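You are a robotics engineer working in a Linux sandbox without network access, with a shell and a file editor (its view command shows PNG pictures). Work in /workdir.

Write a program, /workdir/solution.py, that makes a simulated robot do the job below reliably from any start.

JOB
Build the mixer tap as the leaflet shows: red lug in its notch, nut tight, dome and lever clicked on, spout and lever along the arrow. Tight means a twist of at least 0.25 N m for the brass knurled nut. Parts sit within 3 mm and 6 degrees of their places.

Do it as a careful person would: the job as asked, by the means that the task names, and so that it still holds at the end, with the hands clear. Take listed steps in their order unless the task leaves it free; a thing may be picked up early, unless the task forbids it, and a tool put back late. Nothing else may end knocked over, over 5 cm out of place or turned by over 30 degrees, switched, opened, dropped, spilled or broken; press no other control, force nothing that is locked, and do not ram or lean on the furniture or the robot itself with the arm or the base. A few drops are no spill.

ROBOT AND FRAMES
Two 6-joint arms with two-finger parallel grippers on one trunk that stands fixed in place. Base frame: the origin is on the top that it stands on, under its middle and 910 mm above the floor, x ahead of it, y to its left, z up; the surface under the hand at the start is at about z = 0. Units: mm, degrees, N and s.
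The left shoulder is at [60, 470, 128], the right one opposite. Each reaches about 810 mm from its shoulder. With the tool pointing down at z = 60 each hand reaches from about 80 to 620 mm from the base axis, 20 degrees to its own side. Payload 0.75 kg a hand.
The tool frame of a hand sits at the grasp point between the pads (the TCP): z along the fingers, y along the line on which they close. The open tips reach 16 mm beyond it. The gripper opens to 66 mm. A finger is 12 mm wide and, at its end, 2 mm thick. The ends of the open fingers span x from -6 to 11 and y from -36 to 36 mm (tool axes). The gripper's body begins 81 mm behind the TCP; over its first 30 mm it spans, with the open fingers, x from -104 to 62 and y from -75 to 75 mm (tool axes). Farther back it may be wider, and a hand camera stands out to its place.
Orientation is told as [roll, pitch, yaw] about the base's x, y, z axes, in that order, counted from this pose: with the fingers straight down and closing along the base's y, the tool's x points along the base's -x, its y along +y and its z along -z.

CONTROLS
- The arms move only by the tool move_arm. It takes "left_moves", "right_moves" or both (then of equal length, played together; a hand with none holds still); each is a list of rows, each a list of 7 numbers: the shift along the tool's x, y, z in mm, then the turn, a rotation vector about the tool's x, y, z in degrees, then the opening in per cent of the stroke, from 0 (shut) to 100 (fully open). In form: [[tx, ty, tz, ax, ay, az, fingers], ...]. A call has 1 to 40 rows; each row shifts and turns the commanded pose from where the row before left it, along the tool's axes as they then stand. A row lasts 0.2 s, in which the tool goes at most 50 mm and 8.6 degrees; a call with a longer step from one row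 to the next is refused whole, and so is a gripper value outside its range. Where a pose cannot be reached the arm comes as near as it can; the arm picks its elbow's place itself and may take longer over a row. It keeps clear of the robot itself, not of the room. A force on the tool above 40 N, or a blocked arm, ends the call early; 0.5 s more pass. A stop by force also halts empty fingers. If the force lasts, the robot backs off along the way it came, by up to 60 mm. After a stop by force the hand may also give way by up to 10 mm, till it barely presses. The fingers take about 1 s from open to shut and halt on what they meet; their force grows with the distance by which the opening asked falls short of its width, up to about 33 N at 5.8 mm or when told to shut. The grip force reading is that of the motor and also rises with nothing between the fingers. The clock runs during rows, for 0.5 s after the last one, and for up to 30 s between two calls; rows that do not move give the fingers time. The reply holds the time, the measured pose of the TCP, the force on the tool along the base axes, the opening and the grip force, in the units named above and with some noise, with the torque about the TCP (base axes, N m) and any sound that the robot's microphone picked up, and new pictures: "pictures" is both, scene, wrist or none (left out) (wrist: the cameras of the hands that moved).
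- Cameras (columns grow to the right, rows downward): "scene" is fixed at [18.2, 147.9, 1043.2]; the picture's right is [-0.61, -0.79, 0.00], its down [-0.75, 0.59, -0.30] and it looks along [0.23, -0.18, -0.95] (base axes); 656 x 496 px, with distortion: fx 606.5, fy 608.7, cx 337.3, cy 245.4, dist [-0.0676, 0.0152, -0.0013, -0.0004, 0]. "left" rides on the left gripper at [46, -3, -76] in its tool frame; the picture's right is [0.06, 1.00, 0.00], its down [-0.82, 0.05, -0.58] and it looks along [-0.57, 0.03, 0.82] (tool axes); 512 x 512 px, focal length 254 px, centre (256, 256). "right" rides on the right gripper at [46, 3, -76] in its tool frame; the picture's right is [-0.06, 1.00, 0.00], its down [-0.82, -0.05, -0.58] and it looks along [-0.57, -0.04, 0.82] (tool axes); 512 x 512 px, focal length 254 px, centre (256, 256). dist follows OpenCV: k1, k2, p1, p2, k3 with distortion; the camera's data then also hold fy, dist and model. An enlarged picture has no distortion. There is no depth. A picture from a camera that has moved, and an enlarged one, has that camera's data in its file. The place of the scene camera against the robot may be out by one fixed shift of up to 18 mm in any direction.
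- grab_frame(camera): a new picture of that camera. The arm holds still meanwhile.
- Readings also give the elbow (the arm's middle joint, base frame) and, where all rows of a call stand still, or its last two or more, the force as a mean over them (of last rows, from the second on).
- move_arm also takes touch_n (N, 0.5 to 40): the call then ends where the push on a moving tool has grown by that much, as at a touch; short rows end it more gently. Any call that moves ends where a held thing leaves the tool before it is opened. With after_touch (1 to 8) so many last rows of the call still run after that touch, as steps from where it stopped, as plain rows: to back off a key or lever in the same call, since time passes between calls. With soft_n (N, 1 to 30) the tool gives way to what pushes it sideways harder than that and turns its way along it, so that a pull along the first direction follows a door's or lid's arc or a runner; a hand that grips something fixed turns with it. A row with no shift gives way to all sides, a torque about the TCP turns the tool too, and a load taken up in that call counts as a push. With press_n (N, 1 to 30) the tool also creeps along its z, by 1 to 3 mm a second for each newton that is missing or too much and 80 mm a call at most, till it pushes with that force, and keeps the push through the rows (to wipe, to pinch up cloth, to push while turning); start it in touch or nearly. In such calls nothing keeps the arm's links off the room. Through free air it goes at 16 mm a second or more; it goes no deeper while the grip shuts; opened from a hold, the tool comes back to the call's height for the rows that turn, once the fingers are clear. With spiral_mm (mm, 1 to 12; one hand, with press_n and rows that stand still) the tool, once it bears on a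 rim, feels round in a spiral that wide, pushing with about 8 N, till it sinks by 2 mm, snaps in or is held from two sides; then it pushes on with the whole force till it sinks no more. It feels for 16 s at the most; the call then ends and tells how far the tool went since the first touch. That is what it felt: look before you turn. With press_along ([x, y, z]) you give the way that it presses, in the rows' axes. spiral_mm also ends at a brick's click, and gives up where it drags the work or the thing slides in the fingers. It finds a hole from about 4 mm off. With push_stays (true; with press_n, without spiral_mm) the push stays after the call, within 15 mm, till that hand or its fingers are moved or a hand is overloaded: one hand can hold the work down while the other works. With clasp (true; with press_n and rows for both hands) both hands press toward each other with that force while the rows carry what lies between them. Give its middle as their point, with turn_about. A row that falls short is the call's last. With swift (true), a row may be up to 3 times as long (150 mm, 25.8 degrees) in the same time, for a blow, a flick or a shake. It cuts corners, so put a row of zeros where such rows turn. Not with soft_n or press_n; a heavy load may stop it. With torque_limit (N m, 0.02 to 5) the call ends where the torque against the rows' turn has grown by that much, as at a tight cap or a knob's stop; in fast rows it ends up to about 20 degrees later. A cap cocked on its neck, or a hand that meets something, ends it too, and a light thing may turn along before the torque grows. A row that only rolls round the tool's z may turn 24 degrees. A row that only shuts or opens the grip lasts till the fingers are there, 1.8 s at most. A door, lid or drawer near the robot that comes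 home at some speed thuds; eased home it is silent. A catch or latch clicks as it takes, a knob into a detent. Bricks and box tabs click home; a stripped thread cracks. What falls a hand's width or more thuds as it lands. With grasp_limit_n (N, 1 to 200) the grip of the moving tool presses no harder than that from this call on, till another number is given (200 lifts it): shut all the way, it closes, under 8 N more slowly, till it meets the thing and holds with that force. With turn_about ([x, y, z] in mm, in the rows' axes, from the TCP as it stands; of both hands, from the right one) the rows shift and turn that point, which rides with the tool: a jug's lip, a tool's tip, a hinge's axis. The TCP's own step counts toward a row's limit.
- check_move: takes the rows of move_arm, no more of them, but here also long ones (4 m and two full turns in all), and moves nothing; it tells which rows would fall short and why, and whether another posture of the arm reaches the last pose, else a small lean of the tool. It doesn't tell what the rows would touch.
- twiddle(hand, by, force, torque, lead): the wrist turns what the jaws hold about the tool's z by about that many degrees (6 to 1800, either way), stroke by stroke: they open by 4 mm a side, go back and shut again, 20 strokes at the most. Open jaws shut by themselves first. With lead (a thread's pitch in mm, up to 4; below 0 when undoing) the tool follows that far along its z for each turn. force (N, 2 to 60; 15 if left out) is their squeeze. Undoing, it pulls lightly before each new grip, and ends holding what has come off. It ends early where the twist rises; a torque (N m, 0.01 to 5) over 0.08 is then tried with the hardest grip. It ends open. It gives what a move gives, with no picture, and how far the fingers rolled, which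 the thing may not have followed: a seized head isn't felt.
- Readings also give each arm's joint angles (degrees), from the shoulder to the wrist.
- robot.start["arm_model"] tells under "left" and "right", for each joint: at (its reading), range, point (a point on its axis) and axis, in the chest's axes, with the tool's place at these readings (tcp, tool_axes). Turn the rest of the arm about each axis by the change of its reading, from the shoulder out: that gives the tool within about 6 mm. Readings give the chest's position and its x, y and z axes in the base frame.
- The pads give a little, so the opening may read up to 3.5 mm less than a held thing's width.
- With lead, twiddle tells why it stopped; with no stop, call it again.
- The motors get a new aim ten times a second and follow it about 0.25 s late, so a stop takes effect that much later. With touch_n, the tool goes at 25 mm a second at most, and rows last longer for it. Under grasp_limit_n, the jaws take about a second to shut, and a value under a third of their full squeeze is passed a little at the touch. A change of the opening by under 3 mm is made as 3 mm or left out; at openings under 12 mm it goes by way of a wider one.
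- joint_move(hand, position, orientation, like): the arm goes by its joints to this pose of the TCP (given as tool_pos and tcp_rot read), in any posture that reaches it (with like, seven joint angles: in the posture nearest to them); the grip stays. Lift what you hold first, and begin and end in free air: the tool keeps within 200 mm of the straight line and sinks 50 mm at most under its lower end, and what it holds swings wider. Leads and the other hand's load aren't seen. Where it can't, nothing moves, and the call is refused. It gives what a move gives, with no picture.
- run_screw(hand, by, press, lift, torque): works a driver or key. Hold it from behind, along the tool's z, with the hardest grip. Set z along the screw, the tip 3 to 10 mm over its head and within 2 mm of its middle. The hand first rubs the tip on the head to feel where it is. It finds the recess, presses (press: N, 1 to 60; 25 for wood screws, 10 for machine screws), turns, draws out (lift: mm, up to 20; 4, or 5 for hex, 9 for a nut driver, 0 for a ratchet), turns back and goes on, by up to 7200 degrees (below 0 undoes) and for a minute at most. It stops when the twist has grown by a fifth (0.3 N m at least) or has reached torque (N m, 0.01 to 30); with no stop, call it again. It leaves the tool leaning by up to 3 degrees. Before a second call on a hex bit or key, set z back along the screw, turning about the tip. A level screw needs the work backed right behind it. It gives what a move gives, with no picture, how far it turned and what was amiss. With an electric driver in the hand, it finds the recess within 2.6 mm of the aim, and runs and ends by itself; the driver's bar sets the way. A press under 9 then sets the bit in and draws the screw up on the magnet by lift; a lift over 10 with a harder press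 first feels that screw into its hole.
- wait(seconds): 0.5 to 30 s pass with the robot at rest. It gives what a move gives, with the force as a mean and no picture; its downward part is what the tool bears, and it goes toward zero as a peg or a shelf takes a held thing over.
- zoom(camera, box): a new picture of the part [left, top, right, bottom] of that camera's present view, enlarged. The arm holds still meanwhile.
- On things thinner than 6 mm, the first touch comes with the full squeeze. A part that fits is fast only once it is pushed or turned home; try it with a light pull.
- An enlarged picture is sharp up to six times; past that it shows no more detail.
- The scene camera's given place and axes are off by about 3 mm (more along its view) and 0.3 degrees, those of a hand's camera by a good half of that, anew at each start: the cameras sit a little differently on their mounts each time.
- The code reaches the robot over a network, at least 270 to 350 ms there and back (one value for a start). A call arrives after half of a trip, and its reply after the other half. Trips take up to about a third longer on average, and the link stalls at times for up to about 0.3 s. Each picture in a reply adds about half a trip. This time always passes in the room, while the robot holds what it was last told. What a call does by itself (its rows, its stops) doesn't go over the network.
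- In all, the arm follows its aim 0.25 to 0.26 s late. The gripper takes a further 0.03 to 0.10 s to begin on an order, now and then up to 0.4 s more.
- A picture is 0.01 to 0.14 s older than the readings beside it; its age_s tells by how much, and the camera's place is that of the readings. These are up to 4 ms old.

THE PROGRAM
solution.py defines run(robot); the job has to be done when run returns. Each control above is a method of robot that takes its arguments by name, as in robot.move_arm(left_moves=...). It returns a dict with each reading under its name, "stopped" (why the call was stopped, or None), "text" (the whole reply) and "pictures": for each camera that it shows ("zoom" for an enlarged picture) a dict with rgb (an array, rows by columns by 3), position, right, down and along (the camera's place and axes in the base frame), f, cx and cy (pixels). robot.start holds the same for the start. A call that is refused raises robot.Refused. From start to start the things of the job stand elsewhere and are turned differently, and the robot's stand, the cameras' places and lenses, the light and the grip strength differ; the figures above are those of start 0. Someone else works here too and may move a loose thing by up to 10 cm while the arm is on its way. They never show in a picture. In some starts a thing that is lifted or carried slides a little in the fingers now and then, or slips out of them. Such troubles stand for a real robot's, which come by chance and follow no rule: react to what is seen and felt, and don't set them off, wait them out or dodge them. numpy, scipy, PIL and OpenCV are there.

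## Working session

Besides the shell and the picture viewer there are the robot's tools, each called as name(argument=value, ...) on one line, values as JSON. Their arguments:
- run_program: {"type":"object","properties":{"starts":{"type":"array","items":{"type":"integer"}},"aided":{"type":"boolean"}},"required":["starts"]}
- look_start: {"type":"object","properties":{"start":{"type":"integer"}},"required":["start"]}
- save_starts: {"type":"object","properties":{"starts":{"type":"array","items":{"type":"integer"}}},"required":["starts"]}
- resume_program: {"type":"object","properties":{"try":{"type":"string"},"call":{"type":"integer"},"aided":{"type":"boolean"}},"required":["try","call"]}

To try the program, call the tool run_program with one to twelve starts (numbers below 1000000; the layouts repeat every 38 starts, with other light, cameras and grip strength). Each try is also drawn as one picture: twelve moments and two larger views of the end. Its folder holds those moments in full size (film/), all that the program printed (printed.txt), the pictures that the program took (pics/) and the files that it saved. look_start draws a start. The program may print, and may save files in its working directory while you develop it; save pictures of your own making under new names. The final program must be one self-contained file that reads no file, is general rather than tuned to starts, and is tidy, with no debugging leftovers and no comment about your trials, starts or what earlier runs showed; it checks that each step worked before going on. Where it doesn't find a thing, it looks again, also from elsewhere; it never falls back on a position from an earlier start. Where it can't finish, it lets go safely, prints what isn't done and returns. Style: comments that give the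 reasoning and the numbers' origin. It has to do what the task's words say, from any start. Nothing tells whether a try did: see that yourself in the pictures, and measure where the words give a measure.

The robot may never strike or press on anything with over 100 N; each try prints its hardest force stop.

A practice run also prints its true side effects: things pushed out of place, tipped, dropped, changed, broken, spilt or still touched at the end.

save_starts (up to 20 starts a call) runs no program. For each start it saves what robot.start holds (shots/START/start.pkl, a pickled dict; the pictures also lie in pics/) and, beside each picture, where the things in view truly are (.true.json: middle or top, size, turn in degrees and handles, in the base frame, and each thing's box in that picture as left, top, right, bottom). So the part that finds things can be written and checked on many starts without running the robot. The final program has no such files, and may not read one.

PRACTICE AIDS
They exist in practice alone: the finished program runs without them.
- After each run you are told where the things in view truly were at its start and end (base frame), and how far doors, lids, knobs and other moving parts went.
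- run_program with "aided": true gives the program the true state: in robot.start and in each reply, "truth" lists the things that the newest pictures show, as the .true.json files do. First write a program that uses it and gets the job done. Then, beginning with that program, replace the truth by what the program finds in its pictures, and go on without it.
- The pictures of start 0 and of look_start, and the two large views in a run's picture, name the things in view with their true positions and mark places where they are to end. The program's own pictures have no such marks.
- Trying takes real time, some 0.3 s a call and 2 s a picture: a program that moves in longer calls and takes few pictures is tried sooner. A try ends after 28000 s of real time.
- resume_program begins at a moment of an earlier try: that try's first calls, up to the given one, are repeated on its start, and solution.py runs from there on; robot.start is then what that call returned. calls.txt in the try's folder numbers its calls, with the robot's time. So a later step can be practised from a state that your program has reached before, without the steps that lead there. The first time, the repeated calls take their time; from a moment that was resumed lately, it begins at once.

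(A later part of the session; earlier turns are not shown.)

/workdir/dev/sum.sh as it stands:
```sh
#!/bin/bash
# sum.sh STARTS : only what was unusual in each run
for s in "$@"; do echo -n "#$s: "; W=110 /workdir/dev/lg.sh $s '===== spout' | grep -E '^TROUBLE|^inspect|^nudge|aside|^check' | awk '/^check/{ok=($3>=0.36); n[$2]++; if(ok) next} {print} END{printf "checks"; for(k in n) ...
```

run_program(starts=[82,83,84,85,86,87])

```text
start 82: the program ran to its end; ended at 1510 s after 583 calls; force stops 0; side effects: none; picture: runs/033_start82/film.png
truly, at the start (base frame, mm): tap body block middle [218.0, 26.0, 84.0], turned -23.0 degrees; tap cartridge middle [226.0, 185.0, 42.0], turned -92.0 degrees; swivel spout middle [307.0, -290.0, 30.0], turned 174.0 degrees; brass knurled nut middle [197.0, 324.0, 23.0], turned -85.0 degrees; chrome dome cover middle [104.0, 329.0, 33.0], turned -121.0 degrees; tap lever middle [343.0, 255.0, 28.0], turned 64.0 degrees; tap parts board middle [251.0, -2.0, 40.0], turned -90.0 degrees; tap leaflet middle [566.0, -10.0, 133.0], turned -91.0 degrees
truly, at the end (base frame, mm): tap body block middle [217.0, 25.0, 84.0], turned -23.0 degrees; swivel spout middle [241.0, 17.0, 133.0], turned -22.0 degrees; chrome dome cover middle [162.0, 49.0, 157.0], turned -55.0 degrees; tap lever middle [197.0, 34.0, 205.0], turned -23.0 degrees
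The tap is built.

start 83: the program ran to its end; ended at 981 s after 360 calls; force stops 0; side effects: none; picture: runs/033_start83/film.png
truly, at the start (base frame, mm): tap body block middle [256.0, 0.0, 84.0], turned -90.0 degrees; tap cartridge middle [78.0, 126.0, 18.0], turned 94.0 degrees; swivel spout middle [238.0, -264.0, 29.0], turned -141.0 degrees; brass knurled nut middle [279.0, 294.0, 23.0], turned -169.0 degrees; chrome dome cover middle [301.0, 195.0, 36.0], turned -90.0 degrees; tap lever middle [222.0, 376.0, 19.0], turned 171.0 degrees; tap parts board middle [296.0, 0.0, 40.0], turned -90.0 degrees; tap leaflet middle [611.0, -32.0, 133.0], turned -82.0 degrees
truly, at the end (base frame, mm): tap body block middle [259.0, -2.0, 84.0], turned -91.0 degrees; tap cartridge middle [259.0, 58.0, 164.0], turned -90.0 degrees; swivel spout middle [260.0, -28.0, 133.0], turned -90.0 degrees; brass knurled nut middle [260.0, 58.0, 161.0], turned -82.0 degrees; chrome dome cover middle [260.0, 58.0, 157.0], turned -106.0 degrees; tap lever middle [260.0, 19.0, 205.0], turned -91.0 degrees
The tap is built.

start 84: the program ran to its end; ended at 952 s after 358 calls; force stops 0; side effects: none; picture: runs/033_start84/film.png
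truly, at the start (base frame, mm): tap body block middle [291.0, 25.0, 84.0], turned 3.0 degrees; tap cartridge middle [192.0, 220.0, 42.0], turned 84.0 degrees; swivel spout middle [289.0, -304.0, 26.0], turned 99.0 degrees; brass knurled nut middle [278.0, 250.0, 23.0], turned 39.0 degrees; chrome dome cover middle [178.0, -105.0, 36.0], turned 5.0 degrees; tap lever middle [271.0, 335.0, 14.0], turned 1.0 degrees; tap parts board middle [263.0, -28.0, 40.0], turned -97.0 degrees; tap leaflet middle [604.0, -84.0, 133.0], turned -86.0 degrees
truly, at the end (base frame, mm): tap body block middle [302.0, 19.0, 84.0], turned 4.0 degrees; tap cartridge middle [243.0, 12.0, 164.0], turned 4.0 degrees; swivel spout middle [328.0, 21.0, 133.0], turned 4.0 degrees; brass knurled nut middle [242.0, 14.0, 161.0], turned 24.0 degrees; chrome dome cover middle [242.0, 14.0, 157.0], turned 41.0 degrees; tap lever middle [280.0, 18.0, 205.0], turned 5.0 degrees
The tap is built.

start 85: the program ran to its end; ended at 895 s after 340 calls; force stops 0; side effects: none; picture: runs/033_start85/film.png
truly, at the start (base frame, mm): tap body block middle [223.0, 34.0, 84.0], turned -173.0 degrees; tap cartridge middle [156.0, 369.0, 33.0], turned 48.0 degrees; swivel spout middle [302.0, -253.0, 30.0], turned 100.0 degrees; brass knurled nut middle [265.0, 341.0, 20.0], turned 81.0 degrees; chrome dome cover middle [161.0, 240.0, 36.0], turned -16.0 degrees; tap lever middle [433.0, 285.0, 28.0], turned 35.0 degrees; tap parts board middle [271.0, -12.0, 40.0], turned -94.0 degrees; tap leaflet middle [603.0, -72.0, 133.0], turned -95.0 degrees
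truly, at the end (base frame, mm): tap body block middle [226.0, 32.0, 84.0], turned -174.0 degrees; tap cartridge middle [286.0, 40.0, 164.0], turned -174.0 degrees; swivel spout middle [200.0, 30.0, 133.0], turned -174.0 degrees; brass knurled nut middle [286.0, 38.0, 161.0], turned -75.0 degrees; chrome dome cover middle [286.0, 38.0, 157.0], turned -24.0 degrees; tap lever middle [248.0, 33.0, 205.0], turned -172.0 degrees
The tap is built.

start 86: the program ran to its end; ended at 1898 s after 763 calls; force stops 6, the hardest at 51 N; side effects: none; picture: runs/033_start86/film.png
truly, at the start (base frame, mm): tap body block middle [277.0, -82.0, 84.0], turned 61.0 degrees; tap cartridge middle [184.0, 117.0, 42.0], turned -111.0 degrees; swivel spout middle [230.0, -308.0, 30.0], turned -14.0 degrees; brass knurled nut middle [223.0, 298.0, 19.0], turned -91.0 degrees; chrome dome cover middle [283.0, 111.0, 36.0], turned 89.0 degrees; tap lever middle [338.0, 367.0, 19.0], turned 121.0 degrees; tap parts board middle [296.0, -62.0, 40.0], turned -90.0 degrees; tap leaflet middle [597.0, -79.0, 133.0], turned -102.0 degrees
truly, at the end (base frame, mm): tap body block middle [327.0, -67.0, 84.0], turned 48.0 degrees; swivel spout middle [344.0, -48.0, 133.0], turned 48.0 degrees; chrome dome cover middle [287.0, -112.0, 157.0], turned 140.0 degrees; tap lever middle [312.0, -83.0, 205.0], turned 48.0 degrees
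Stopped: the spout is not home. Not done: spout.

start 87: the program ran to its end; ended at 1070 s after 388 calls; force stops 0; side effects: none; picture: runs/033_start87/film.png
truly, at the start (base frame, mm): tap body block middle [226.0, -52.0, 84.0], turned 38.0 degrees; tap cartridge middle [88.0, 196.0, 17.0], turned -90.0 degrees; swivel spout middle [326.0, -283.0, 30.0], turned 28.0 degrees; brass knurled nut middle [242.0, 372.0, 14.0], turned -128.0 degrees; chrome dome cover middle [339.0, 138.0, 36.0], turned -15.0 degrees; tap lever middle [363.0, 397.0, 19.0], turned 64.0 degrees; tap parts board middle [290.0, -26.0, 40.0], turned -92.0 degrees; tap leaflet middle [599.0, 81.0, 133.0], turned -81.0 degrees
truly, at the end (base frame, mm): tap body block middle [226.0, -50.0, 84.0], turned 37.0 degrees; swivel spout middle [247.0, -36.0, 133.0], turned 36.0 degrees; brass knurled nut middle [178.0, -87.0, 161.0], turned -69.0 degrees; chrome dome cover middle [178.0, -87.0, 157.0], turned -81.0 degrees; tap lever middle [208.0, -62.0, 205.0], turned 39.0 degrees
The tap is built.
```

```bash
cd /workdir; dev/sum.sh 82 83 84 85 86 87; ls runs/033_start86 | head -20; cat dev/lg.sh dev/brief.sh
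```

```text
#82: T:left hand: SLIP|I nut 0.53 0.53 799 [302 161 20.] t179 y-90|C nut aside 21.58 left 48.7 150 way 11.1|I nut 0.54 0.54 618 [161 279 34.] t88 y147|T:left hand: SLIP|I nut 0.53 0.53 785 [207 150 20.] t179 y-90|C nut aside inf None|I nut 0.51 0.51 764 [207 151 19.] t180 y-90|nudge nut 8.92 left 20 array[-112.58 65 ]|I nut 0.27 0.27 585 [114 213 17.] t111 y-90|I nut 0.61 0.61 804 [110 176 21.] t179 y-90|C nut aside 22.35 left 48.7 135 way 11.7|I nut 0.22 0.21 574 [273 212 52.] t80 y-97|I nut 0.55 0.55 799 [272 184 21.] t178 y-89|C nut aside 19.02 left 48.7 150 way 10.4|T:left hand: SLIP|I nut 0.62 0.62 787 [257 189 20.] t180 y-90|C nut aside inf None|I nut 0.65 0.65 789 [256 188 20.] t179 y-90|nudge nut 4.52 left 0 array[-38.3  32.14]|I nut 0.65 0.64 785 [227 215 20.] t180 y-90|C nut aside 18.42 left 48.7 150 way 10.4|I nut 0.68 0.68 498 [134 231 33.] t91 y-60|C lever aside 10.67 left 45 120 way 8|T:Missinglever|I lever 0.05 0.05 732 [331 246 8.] t158 y73|I lever 0.44 0.47 713 [317 284 16.] t175 y66|C lever aside 12.32 left 45 135 way 8|I lever 0.28 0.31 652 [311 283 54.] t89 y163|I lever 0.45 0.58 796 [290 276 26.] t89 y161|C lever aside 2.99 left 5.2 90 way 0|I lever 0.41 0.45 1092 [298 276 20.] t8 y79|checks nut:2 car:1 spo:3 lev:1 dom:1|
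#83: C car aside 5.29 left 35.2 60 way 0|I car 0.57 0.63 694 [327 -19 98.] t0 y45|checks nut:2 car:1 spo:4 lev:1 dom:1|
#84: T:Missingnut|I nut 0.18 0.18 624 [281 256 22.] t69 y-84|I nut 0.73 0.73 999 [256 177 21.] t0 y-90|checks nut:2 car:1 spo:4 lev:1 dom:1|
#85: checks nut:2 car:1 spo:3 lev:1 dom:1|
#86: T:Missingspout|T:right hand: the force on the tool passed its limit at 45 N the readings a|T:Missingspout|T:right hand: the force on the tool passed its limit at 51 N the readings a|T:right hand: the force on the tool passed its limit at 49 N the readings a|T:right hand: the force on the tool passed its limit at 50 N the readings a|T:right hand: the force on the tool changed by as much as was asked; the com|T:neither hand can reach the spout on the tap|T:neither hand can reach the spout on the tap|T:right hand: the force on the tool passed its limit at 48 N the readings a|T:neither hand can reach the spout on the tap|T:neither hand can reach the spout on the tap|T:neither hand can reach the spout on the tap|T:neither hand can reach the spout on the tap|T:neither hand can reach the spout on the tap|T:neither hand can reach the spout on the tap|T:neither hand can reach the spout on the tap|T:neither hand can reach the spout on the tap|T:neither hand can reach the spout on the tap|T:neither hand can reach the spout on the tap|T:neither hand can reach the spout on the tap|T:neither hand can reach the spout on the tap|T:neither hand can reach the spout on the tap|checks nut:2 car:1 spo:32 lev:2 dom:2|
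#87: T:Missingnut|I nut 0.03 0.03 593 [236 379 7.] t105 y-93|I nut 0.58 0.58 999 [280 464 11.] t1 y-89|T:left hand: SLIP|I nut 0.5 0.5 997 [318 434 13.] t2 y-89|checks nut:2 car:2 spo:3 lev:1 dom:1|
calls.txt
film
film.png
log.txt
pics
pics.pkl
printed.txt
solution.py
survey2.pkl
#!/bin/bash
# lg.sh START [from-pattern] : condensed log of last run
d=$(ls -d /workdir/runs/*_start$1 | tail -1)
sed -n "/${2:-.}/,\$p" $d/log.txt | grep -v -E '^  turned|^   step|^  File|^    [a-z^~]|^Traceback|^$|^ +\^' | sed -E 's/np.float64\(([^)]*)\)/\1/g; s/ +/ /g; s/; the commanded pose is now the measured one//' | cut -c1-${W:-170}
#!/bin/bash
# brief.sh START [from] : very short log
W=${W:-150} /workdir/dev/lg.sh "$1" "${2:-===== spout}" | grep -v -E '^ block|^ recognise|^ press|^ refit|^ shut|^ red|^ hang|^ above|^ deeper|^ stroke|heard|^ ~|run_path|torque grew|it sank' | sed -E 's/\[\(0[^]]*\)\]//' | uniq
```

View /workdir/runs/033_start86/film.png

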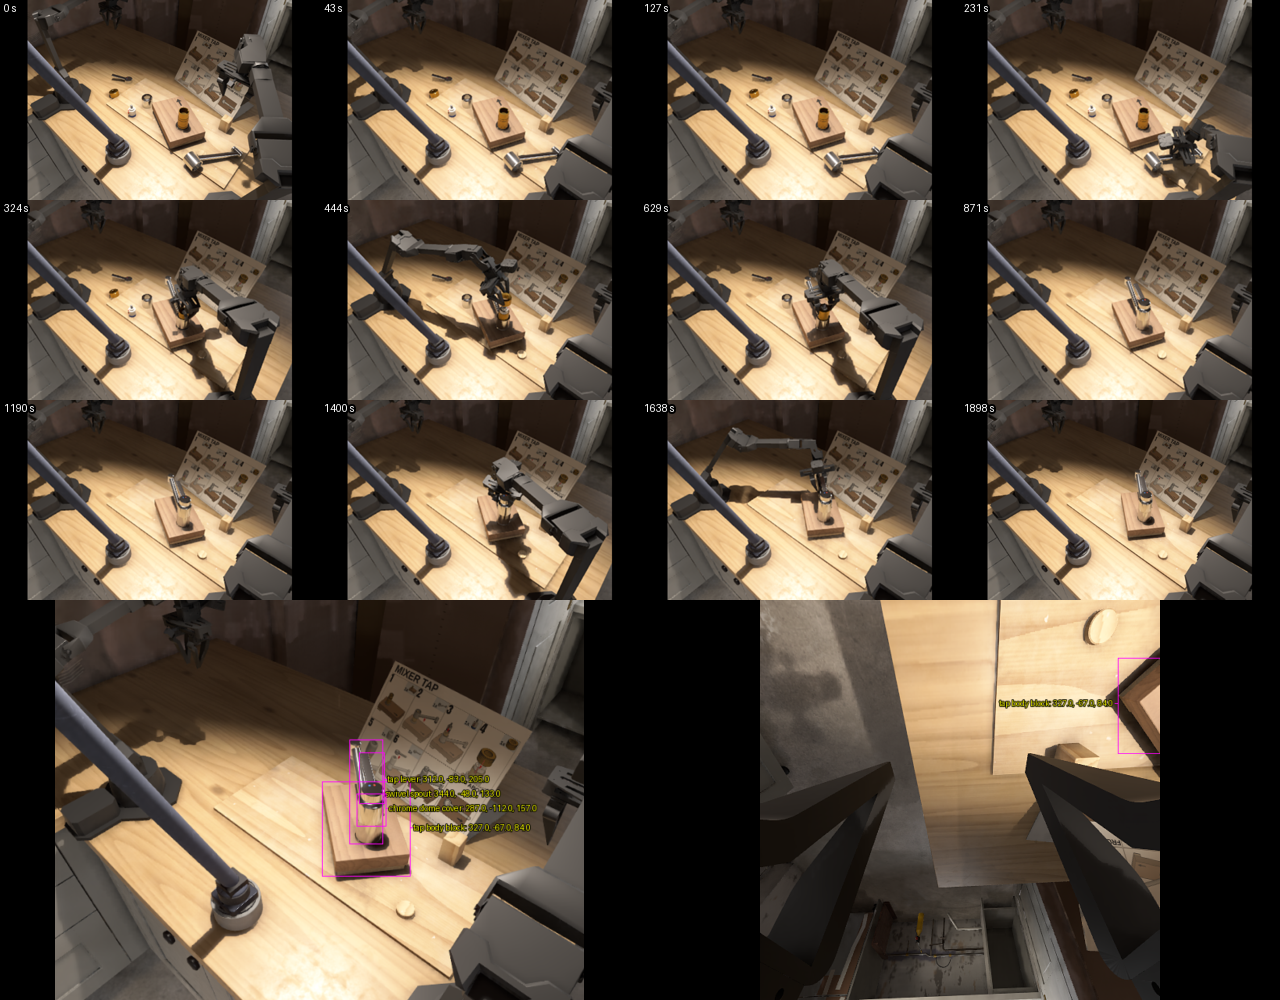

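```bash
cd /workdir; W=190 dev/lg.sh 86 '===== lever' | head -90; echo ...; W=150 dev/lg.sh 86 '===== spout' | grep -E '^check|^=====|click' | head -40
```

```text
===== lever 764.9 799.6
choose lever 10.98 ('left', 45, 'lean', 45, 'way', 0)
 refit lever 0.62 519 0 [ 1.39 2.14 -0.4 0.33 -0.7 0.43]
 shut lever t=820.5 gap=44.0 F=[-2.3 0.7 1.6] T=[-0.11 -0.06 0.01]
 refit lever 0.6 341 0 [-0.04 -0.32 0.3 -0.26 -0.69 0.25]
 refit lever 0.66 345 0 [-0.39 0.28 -0.16 0.19 0.85 -0.17]
 block 0.67 72 1 top moved [ 0.48 -0.02 -0.27] [-0.41 -0.1 0.2 ]
 above [ 0.19 0.09 133.66 -0.02 0.17 0.1 ] t=841.5 gap=44.0 F=[ 2.5 -7. -0.8] T=[ 0.04 0.03 -0.06]
 press 5 {} [ 0.56 0.28 118.45 -0.65 0.04 -0.28] t=845.0 gap=44.0 F=[ 2.1 -3.3 2. ] T=[ 0.19 -0.2 -0.07]
 press 1 {} [ 0.49 0.28 118.36 -0.71 0.23 -0.18] t=847.5 gap=44.0 F=[ 1. -1.8 2.2] T=[ 0.16 -0.16 -0.02]
 block 0.52 1239 1 top moved [-1.08 -1.09 -0.78] [ 0.02 -0.1 -0.35]
check lever 0.49 [(0.5, 324), (0.54, 414), (0.2, 51), (0.29, 50)] [ 2.51 0.94 121.12 0.16 -1.28 1.7 ]
stroke lever 0 60.0 ('right', 'lean', 0.0, 'arc', 0)
 refit lever 0.5 471 0 [-1.88 0.28 -0.1 0.27 -0.07 -1.06]
 shut lever t=883.6 gap=44.0 F=[0.4 0.9 1.3] T=[-0.06 0. 0. ]
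 press 5 {} [ 1.27 1.2 120.88 0.47 -1.94 0.63] t=885.4 gap=44.0 F=[0.2 1.3 7.3] T=[-0.04 -0.1 -0.01]
 press 10 {} [ 1.36 1.27 120.85 0.39 -2.34 0.63] t=887.5 gap=44.0 F=[ 0. 1.6 10.7] T=[-0.25 0.01 0.01]
 click 10 [ 1.36 1.27 120.85 0.39 -2.34 0.63] t=887.5 gap=44.0 F=[ 0. 1.6 10.7] T=[-0.25 0.01 0.01]
 press 14 {} [ 1.62 1.33 120.84 0.42 -2.84 0.63] t=889.5 gap=44.0 F=[-0.9 0.7 14.3] T=[-0.22 0.05 -0.02]
 click 14 [ 1.62 1.33 120.84 0.42 -2.84 0.63] t=889.5 gap=44.0 F=[-0.9 0.7 14.3] T=[-0.22 0.05 -0.02]
 !! t=891.6 gap=44.0 F=[-1.9 -1.8 17.8] T=[-0.18 0.03 -0.02] None ['heard: snap']
 press 18 {} [ 1.31 1.69 119.92 0.44 -3.24 0.62] t=891.6 gap=44.0 F=[-1.9 -1.8 17.8] T=[-0.18 0.03 -0.02]
 click 18 [ 1.31 1.69 119.92 0.44 -3.24 0.62] t=891.6 gap=44.0 F=[-1.9 -1.8 17.8] T=[-0.18 0.03 -0.02]
 press 1 {} [ 1.04 1.52 119.83 0.48 -2.14 0.63] t=894.1 gap=44.0 F=[-1.1 -1.1 4.1] T=[ 0.05 -0.09 -0.01]
 block 0.51 2456 1 top moved [0.64 1.21 1.34] [ 0.31 0.2 -0.01]
check lever 0.63 [(0.63, 446), (0.58, 356), (0.81, 55), (0.81, 55)] [ 0.24 -0.24 118.59 0.12 -0.21 0.21]
 block 0.53 2593 1 top moved [-0.22 0.31 0.04] [-0.04 0.12 0.09]
check spout 0.48 [(0.5, 343), (0.43, 141)] [ 1.47 0.44 57.99 0.83 -1.07 0.85]
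stroke spout -1 30.1 ('left', 'lean', 25.0, 'arc', -1)
 refit spout 0.21 177 0 [-1.86 2.11 1.97 -0.36 0.82 0.07]
 ~~~~~~~~~~^^^^^^^^^^^^^^^^^^^^^^^^^^^^^^^^^^^^^^
<run_path>.Missing: spout
TROUBLE Missing('spout')
 block 0.4 1829 1 top moved [ 0.26 -0.13 -0.75] [-0.63 0.01 0.64]
check spout 0.52 [(0.48, 275), (0.58, 195)] [-0.26 -0.36 7.81 0.37 -0.04 -0.65]
stroke spout 1 48.04 ('left', 'lean', 15.0, 'arc', 1)
 refit spout 0.68 94 1 [ 0.37 5.41 -0.97 1.32 0.09 0.47]
 shut spout t=956.3 gap=20.4 F=[ 2.1 -2.6 1.4] T=[ 0.16 0.02 -0.01]
 press 5 {} [ 2.62 -4.85 17.04 0.23 -0.51 1.17] t=972.8 gap=20.8 F=[ 14. -14.4 -7. ] T=[ 0.32 0.4 -0.65]
 !! t=977.9 gap=21.2 F=[ 11. -10.4 -7.4] T=[ 0.12 0.31 -0.32] stopped in row 5 (left hand): it sank and bears again, or is held from two sides ['the left tool went since the first touch: [6.
 press 6 {'spiral_mm': np.int64(3)} [ 4.32 -12.09 7.49 -2.06 -0.6 0.3 ] t=977.9 gap=21.2 F=[ 11. -10.4 -7.4] T=[ 0.12 0.31 -0.32]
 press 7 {} [ 5.01 -9.95 6.97 -1.76 -0.78 0.02] t=979.7 gap=20.8 F=[-1.3 2. -5.3] T=[ 0.18 0.5 -0.41]
 press 10 {} [ 5.01 -9.95 6.97 -1.76 -0.78 0.02] t=981.8 gap=20.8 F=[-0.8 2.4 -1.9] T=[ 0.12 0.33 -0.38]
 click 10 [ 5.01 -9.95 6.97 -1.76 -0.78 0.02] t=981.8 gap=20.8 F=[-0.8 2.4 -1.9] T=[ 0.12 0.33 -0.38]
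 press 14 {} [ 4.91 -9.73 6.87 -1.76 -0.78 -0.08] t=983.9 gap=20.8 F=[-0.7 2.7 1.6] T=[ 0.03 0.08 -0.34]
 click 14 [ 4.91 -9.73 6.87 -1.76 -0.78 -0.08] t=983.9 gap=20.8 F=[-0.7 2.7 1.6] T=[ 0.03 0.08 -0.34]
 press 18 {} [ 4.49 -10.12 7.57 -2.14 -0.49 -0.18] t=985.9 gap=20.8 F=[-1.4 3.6 3.7] T=[ 0.1 0.08 -0.35]
 click 18 [ 4.49 -10.12 7.57 -2.14 -0.49 -0.18] t=985.9 gap=20.8 F=[-1.4 3.6 3.7] T=[ 0.1 0.08 -0.35]
 press 22 {} [ 4. -9.94 8.26 -2.43 -0.19 -0.41] t=988.0 gap=20.8 F=[-0.9 3.7 8.2] T=[ 0.21 0.21 -0.45]
 click 22 [ 4. -9.94 8.26 -2.43 -0.19 -0.41] t=988.0 gap=20.8 F=[-0.9 3.7 8.2] T=[ 0.21 0.21 -0.45]
 press 26 {} [ 3.49 -10.59 8.99 -2.91 0.1 -0.48] t=990.0 gap=20.8 F=[-1.6 4.8 11.7] T=[ 0.26 0.4 -0.52]
 click 26 [ 3.49 -10.59 8.99 -2.91 0.1 -0.48] t=990.0 gap=20.8 F=[-1.6 4.8 11.7] T=[ 0.26 0.4 -0.52]
 press 30 {} [ 3.03 -11.27 9.63 -3.49 0.39 -0.63] t=992.1 gap=20.8 F=[-2.2 6.4 14.9] T=[ 0.21 0.38 -0.52]
 click 30 [ 3.03 -11.27 9.63 -3.49 0.39 -0.63] t=992.1 gap=20.8 F=[-2.2 6.4 14.9] T=[ 0.21 0.38 -0.52]
 click 34 [ 2.94 -11.27 9.64 -3.58 0.39 -0.7 ] t=993.8 gap=20.8 F=[-3.1 7.8 16.6] T=[ 0.21 0.36 -0.55]
 click 38 [ 2.74 -11.56 9.92 -3.77 0.49 -0.75] t=995.4 gap=20.8 F=[-3.1 8.4 17.4] T=[ 0.25 0.36 -0.51]
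 click 42 [ 2.5 -11.82 10.09 -3.87 0.59 -0.72] t=997.1 gap=20.8 F=[-3.6 8.7 17.9] T=[ 0.22 0.37 -0.52]
 click 46 [ 2.3 -12.11 10.38 -4.06 0.69 -0.77] t=998.8 gap=20.8 F=[-3.6 9.4 20. ] T=[ 0.26 0.36 -0.54]
 click 50 [ 2.21 -12.1 10.29 -4.15 0.69 -0.85] t=1000.4 gap=20.8 F=[-4.4 9.8 20.8] T=[ 0.25 0.33 -0.55]
 click 54 [ 1.83 -12.3 10.68 -4.53 0.89 -0.94] t=1002.1 gap=20.8 F=[-3.6 8.6 21.8] T=[ 0.26 0.26 -0.57]
 click 58 [ 1.8 -12.65 10.59 -4.63 0.89 -0.92] t=1003.7 gap=20.8 F=[-3.7 9.4 23.2] T=[ 0.34 0.29 -0.59]
 click 62 [ 1.55 -12.64 10.87 -4.72 0.99 -0.99] t=1005.4 gap=21.2 F=[-4. 9.6 24.1] T=[ 0.32 0.33 -0.59]
 press 1 {} [ 4.63 -7.55 5.46 -1.63 -1.05 -1.09] t=1007.9 gap=20.8 F=[-3.4 5.5 -2.3] T=[ 0.04 0. -0.38]
 block 0.38 2489 1 top moved [ 3.09 -4.41 -0.26] [ 0.53 0.1 -2.1 ]
check spout 0.51 [(0.47, 256), (0.57, 151)] [-0.01 0.45 9.21 0.66 1.49 -0.14]
stroke spout 0 52.34 ('right', 'lean', 8.0, 'arc', 0)
 refit spout 0.52 82 0 [-0.9 -0.62 -0.13 -0.45 0.28 0. ]
 !! t=1036.6 gap=48.0 F=[0.3 0. 2.2] T=[-0.08 -0.04 -0.03] stopped in row 4 (right hand): the force on the tool passed its limit at 45 N (the readings are from after the stop) []
 ~~~~~~~~~~~^^^^^^^^^^^^^^^^^^^^^^^^^^^^^^^^^^^^^^^^^^^^^^^^^
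<run_path>.Trouble: stopped in row 4 (right hand): the force on the tool passed its limit at 45 N (the readings are from after the stop)
TROUBLE Trouble('stopped in row 4 (right hand): the force on the tool passed its limit at 45 N (the readings are from after the stop)')
 block 0.44 1790 1 top moved [-0.42 -1.1 1.43] [ 0.28 0.04 -0.69]
check spout 0.54 [(0.5, 316), (0.7, 172), (0.34, 60)] [-0.19 -0.14 8.25 0.21 0.36 0.4 ]
stroke spout 0 38.45 ('left', 'lean', 15.0, 'arc', 0)
 refit spout 0.78 90 1 [-0.25 5.39 2.97 1.36 -1.24 0.42]
 shut spout t=1069.3 gap=20.4 F=[ 4.5 -5.9 0.6] T=[ 0.16 0.05 -0.03]
 press 5 {} [ 5.07 -5.61 17.22 -1.75 1.01 0.89] t=1080.1 gap=20.4 F=[ 6.1 -12.6 -5.1] T=[ 0.15 0.24 -0.08]
 press 5 {} [ 5.11 -6.27 17.32 -2.05 1. 0.97] t=1082.2 gap=20.4 F=[ 2.8 -8.9 -7.4] T=[ 0.03 0.11 -0.02]
 !! t=1096.1 gap=0.0 F=[ 1.6 -0.9 -5.6] T=[-0.1 0.09 0. ] stopped in row 5 (left hand): the held thing left the tool ['the left tool went since the first touch: [-10.8, -4.1, 15.8]']
 press 6 {'spiral_mm': np.int64(3)} [-3.85 -6.34 32.89 -4.15 0.71 2.26] t=1096.1 gap=0.0 F=[ 1.6 -0.9 -5.6] T=[-0.1 0.09 0. ]
<run_path>.Missing: spout
TROUBLE Missing('spout')
 block 0.42 1465 6 top moved [11.08 -0.13 -1.7 ] [-0.72 0.02 0.55]
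check spout 0.59 [(0.56, 284), (0.63, 151)] [-0.03 -0.06 8.73 0.05 -0.16 -0.29]
stroke spout 0 40.3 ('left', 'lean', 25.0, 'arc', 0)
 refit spout 0.51 212 0 [ 0.56 4.03 0.06 0.25 0.5 -0.37]
 shut spout t=1131.3 gap=20.4 F=[ 1.5 -1.1 2.6] T=[ 0.27 0.13 -0.12]
 press 5 {} [ 2.8 0.56 9.43 1.38 0.29 -0.42] t=1140.7 gap=20.4 F=[ 8.7 -11.1 -8.1] T=[ 0.15 0.12 -0.31]
 press 10 {} [ 2.51 -0.46 10.01 1.1 0.48 -0.2 ] t=1142.7 gap=20.4 F=[ 9.1 -10.7 -5.6] T=[ 0.16 0.18 -0.26]
 click 10 [ 2.51 -0.46 10.01 1.1 0.48 -0.2 ] t=1142.7 gap=20.4 F=[ 9.1 -10.7 -5.6] T=[ 0.16 0.18 -0.26]
...
===== spout 205.3 127.3
check spout 0.54 [(0.54, 794), (0.54, 154)] [-0.54 0.28 65.15 1.01 7.03 1.16]
 click 10 [-0.7 0.66 10.35 0.09 0.83 0.68] t=328.1 gap=52.8 F=[-2.4 -4.5 10.8] T=[ 0.29 -0.12 0.04]
 click 14 [-0.35 0.81 10.2 0.1 0.53 0.68] t=330.2 gap=52.8 F=[-3.3 -5.9 14.3] T=[ 0.15 -0.01 0.05]
 click 18 [-0.98 1.38 9.11 0.2 0.54 0.67] t=332.2 gap=52.8 F=[-3.9 -5.9 18.4] T=[-0.51 0.24 -0.02]
check spout 0.56 [(0.6, 535), (0.43, 187)] [ 0.46 0.58 8.5 0.53 -0.56 1.65]
===== cartridge 218.4 346.1
check cartridge 0.54 [(0.56, 156), (0.41, 128), (0.55, 168), (0.72, 39), (0.64, 59)] [ 0.03 0.37 64.65 0.15 -0.01 -1.4 ]
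===== nut 218.4 404.9
check nut 0.45 [(0.45, 693)] [ 0.57 0.3 84.59 0.62 0.05 43.28]
check nut 0.66 [(0.66, 797)] [ 0.16 -0.09 80.87 0.65 0.48 -172.69]
===== dome 490.0 699.6
check dome 0.45 [(0.45, 483)] [ 0.15 0.05 62.87 -0.23 0.34 -90.57]
 click 10 [ 0.95 1.14 65.62 0.25 0.55 -90.47] t=779.8 gap=53.2 F=[-0.9 -0.9 11.6] T=[-0.17 0.14 -0.04]
 click 14 [ 1.21 1.15 65.58 0.58 0.24 -90.48] t=781.8 gap=53.2 F=[-1.4 -1.5 14.3] T=[-0.28 0.16 0.04]
 click 18 [ 1.65 1.35 65.56 0.98 -0.14 -90.48] t=783.9 gap=53.2 F=[-2.5 -2.7 18.3] T=[-0.26 0.13 -0.01]
 click 22 [ 1.06 1.47 64.39 1.07 -0.21 -90.48] t=786.0 gap=53.2 F=[-3.6 -5.2 22.2] T=[-0.14 0.1 -0.03]
check dome 0.55 [(0.55, 530)] [ -0.48 -0.26 63.86 -0.93 0.57 -90.47]
===== lever 764.9 799.6
check lever 0.49 [(0.5, 324), (0.54, 414), (0.2, 51), (0.29, 50)] [ 2.51 0.94 121.12 0.16 -1.28 1.7 ]
 click 10 [ 1.36 1.27 120.85 0.39 -2.34 0.63] t=887.5 gap=44.0 F=[ 0. 1.6 10.7] T=[-0.25 0.01 0.01]
 click 14 [ 1.62 1.33 120.84 0.42 -2.84 0.63] t=889.5 gap=44.0 F=[-0.9 0.7 14.3] T=[-0.22 0.05 -0.02]
 click 18 [ 1.31 1.69 119.92 0.44 -3.24 0.62] t=891.6 gap=44.0 F=[-1.9 -1.8 17.8] T=[-0.18 0.03 -0.02]
check lever 0.63 [(0.63, 446), (0.58, 356), (0.81, 55), (0.81, 55)] [ 0.24 -0.24 118.59 0.12 -0.21 0.21]
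check spout 0.48 [(0.5, 343), (0.43, 141)] [ 1.47 0.44 57.99 0.83 -1.07 0.85]
check spout 0.52 [(0.48, 275), (0.58, 195)] [-0.26 -0.36 7.81 0.37 -0.04 -0.65]
 click 10 [ 5.01 -9.95 6.97 -1.76 -0.78 0.02] t=981.8 gap=20.8 F=[-0.8 2.4 -1.9] T=[ 0.12 0.33 -0.38]
 click 14 [ 4.91 -9.73 6.87 -1.76 -0.78 -0.08] t=983.9 gap=20.8 F=[-0.7 2.7 1.6] T=[ 0.03 0.08 -0.34]
 click 18 [ 4.49 -10.12 7.57 -2.14 -0.49 -0.18] t=985.9 gap=20.8 F=[-1.4 3.6 3.7] T=[ 0.1 0.08 -0.35]
 click 22 [ 4. -9.94 8.26 -2.43 -0.19 -0.41] t=988.0 gap=20.8 F=[-0.9 3.7 8.2] T=[ 0.21 0.21 -0.45]
 click 26 [ 3.49 -10.59 8.99 -2.91 0.1 -0.48] t=990.0 gap=20.8 F=[-1.6 4.8 11.7] T=[ 0.26 0.4 -0.52]
 click 30 [ 3.03 -11.27 9.63 -3.49 0.39 -0.63] t=992.1 gap=20.8 F=[-2.2 6.4 14.9] T=[ 0.21 0.38 -0.52]
 click 34 [ 2.94 -11.27 9.64 -3.58 0.39 -0.7 ] t=993.8 gap=20.8 F=[-3.1 7.8 16.6] T=[ 0.21 0.36 -0.55]
 click 38 [ 2.74 -11.56 9.92 -3.77 0.49 -0.75] t=995.4 gap=20.8 F=[-3.1 8.4 17.4] T=[ 0.25 0.36 -0.51]
 click 42 [ 2.5 -11.82 10.09 -3.87 0.59 -0.72] t=997.1 gap=20.8 F=[-3.6 8.7 17.9] T=[ 0.22 0.37 -0.52]
 click 46 [ 2.3 -12.11 10.38 -4.06 0.69 -0.77] t=998.8 gap=20.8 F=[-3.6 9.4 20. ] T=[ 0.26 0.36 -0.54]
 click 50 [ 2.21 -12.1 10.29 -4.15 0.69 -0.85] t=1000.4 gap=20.8 F=[-4.4 9.8 20.8] T=[ 0.25 0.33 -0.55]
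 click 54 [ 1.83 -12.3 10.68 -4.53 0.89 -0.94] t=1002.1 gap=20.8 F=[-3.6 8.6 21.8] T=[ 0.26 0.26 -0.57]
 click 58 [ 1.8 -12.65 10.59 -4.63 0.89 -0.92] t=1003.7 gap=20.8 F=[-3.7 9.4 23.2] T=[ 0.34 0.29 -0.59]
 click 62 [ 1.55 -12.64 10.87 -4.72 0.99 -0.99] t=1005.4 gap=21.2 F=[-4. 9.6 24.1] T=[ 0.32 0.33 -0.59]
```

```bash
cd /workdir; for d in runs/0{2[0-9],3[0-9]}_start*; do [ -f $d/log.txt ] || continue; n=$(grep -n '^check lever' $d/log.txt | tail -1 | cut -d: -f1); [ -z "$n" ] && continue; echo "$(basename $d): $(tail -n +$n $d/log.txt | grep '^check spout' | head -3 | sed -E 's/np.float64\(([^)]*)\)/\1/g; s/ +/ /g; s/check spout //; s/\[\(.*\)\] //' | tr '\n' '|')"; done 2>/dev/null | cut -c1-190; cat runs/033_start86/printed.txt | head
```

```text
022_start0: 0.49 [-1.38 1.14 10.41 0.43 0.26 1.94]|
022_start12: 0.4 [-0.98 -0.09 8.64 -0.68 -0.54 1.38]|
022_start2: 0.42 [-0.11 -0.08 8.75 0.29 -0.18 -2.43]|
022_start5: 0.44 [ 0.14 0.4 8.15 1.67 -0.83 -2.06]|
023_start32: 0.4 [-0.3 -0.13 9.11 0. -0.41 1.16]|
023_start33: 0.52 [-0.14 -0.51 9.19 0.35 0.14 -1.59]|
023_start5: 0.42 [-0.41 -0.43 9.67 0.86 -0.05 -1.03]|
024_start3: 0.48 [-0.62 0.38 9.62 -0.71 0.76 0.83]|
026_start46: 0.48 [-0.18 -0.02 6.9 -0.1 0.92 -0.61]|
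026_start47: 0.38 [ 0.2 -0.03 7.41 0.22 -0.34 -2.1 ]|
026_start49: 0.48 [-0.24 0.04 8.72 -0.06 0.37 -0.33]|
026_start51: 0.41 [ 0.46 1.81 6.43 1.45 -0.66 0.73]|
026_start53: 0.39 [ 0.09 0.02 8.68 -0.1 -0.61 0.03]|
027_start53: 0.41 [ 0.07 0.01 9.04 -0.06 -0.45 -0.43]|
027_start54: 0.44 [ 0.15 -0.2 6.93 0.18 -0.57 -2.52]|
027_start55: 0.42 [-0.12 -0.12 7.71 0.09 0.1 -0.2 ]|
027_start56: 0.49 [ 0.03 -0.07 8.1 0.26 -0.26 -0.52]|
028_start52: 0.57 [-0.04 -0.28 9.58 0.15 -0.5 -1.78]|
028_start59: 0.48 [-1. 0.71 5.61 0.49 1.36 -2.28]|
028_start60: 0.52 [-0.83 0.82 9.18 -0.14 0.81 -0.24]|
028_start61: 0.49 [-0.13 -0.26 9.03 0.77 -0.13 -0.3 ]|
028_start62: 0.39 [ 0.23 -0.87 10.2 -0.46 -1.32 -1.73]|
030_start64: 0.41 [ 0.18 0.05 7.07 0.26 -0.68 0.81]|
030_start65: 0.5 [-0.44 -0.13 8.53 -0.83 0.02 0.41]|
030_start66: 0.45 [-0.13 -0.17 9.12 -0.75 0.19 -0.46]|
030_start67: 0.33 [-0.13 -0.18 7.49 -0.01 -0.53 -0.08]|
030_start68: 0.44 [ 0.12 0.2 7.62 0.11 -0.36 0.35]|
030_start69: 0.44 [-0.18 0.44 8.05 -0.04 -0.78 -1.71]|
031_start58: 0.54 [-0.3 -1.1 10.32 0.6 0.06 -0.32]|
031_start72: 0.45 [ 0.38 0.1 7.14 0.78 -0.29 -0.79]|
031_start73: 0.54 [-0.48 -0.05 8.44 -0.09 0.52 0.98]|
031_start75: 0.47 [-0.2 0. 8.29 0.59 -0.45 -0.47]|
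032_start76: 0.48 [-0.31 -0.21 9. 0.02 -0.69 1.57]|
032_start77: 0.44 [-0.39 0.45 9.06 -0.1 0.44 1.69]|
032_start78: 0.51 [-0.11 -0.3 11.39 -0.18 0.62 0.97]|
032_start79: 0.45 [-0.51 -0.26 7.79 -0.54 0.45 -1.79]|
032_start80: 0.46 [ 0.05 -0.54 9.66 -0.94 0.17 -0.13]|
032_start81: 0.43 [ 0.12 -0.94 10.61 0.64 0.74 -1.88]|
033_start82: 0.42 [-0.66 0.23 10.06 0.07 0.2 1.4 ]|
033_start83: 0.45 [ 0.64 -0.28 7.78 -0.72 -0.59 0.58]|
033_start84: 0.37 [ 0.09 0.18 8.62 -0.33 -0.1 7.81]|0.42 [-0.02 0.25 8.78 -0.28 -0.05 1.1 ]|
033_start85: 0.42 [ 0.14 -0.21 8.47 0.98 -0.35 -1.59]|
033_start86: 0.48 [ 1.47 0.44 57.99 0.83 -1.07 0.85]|0.52 [-0.26 -0.36 7.81 0.37 -0.04 -0.65]|0.51 [-0.01 0.45 9.21 0.66 1.49 -0.14]|
033_start87: 0.39 [ 0.12 -0.5 10.68 0.22 -1.03 -2.27]|
Stopped: the spout is not home. Not done: spout.
```

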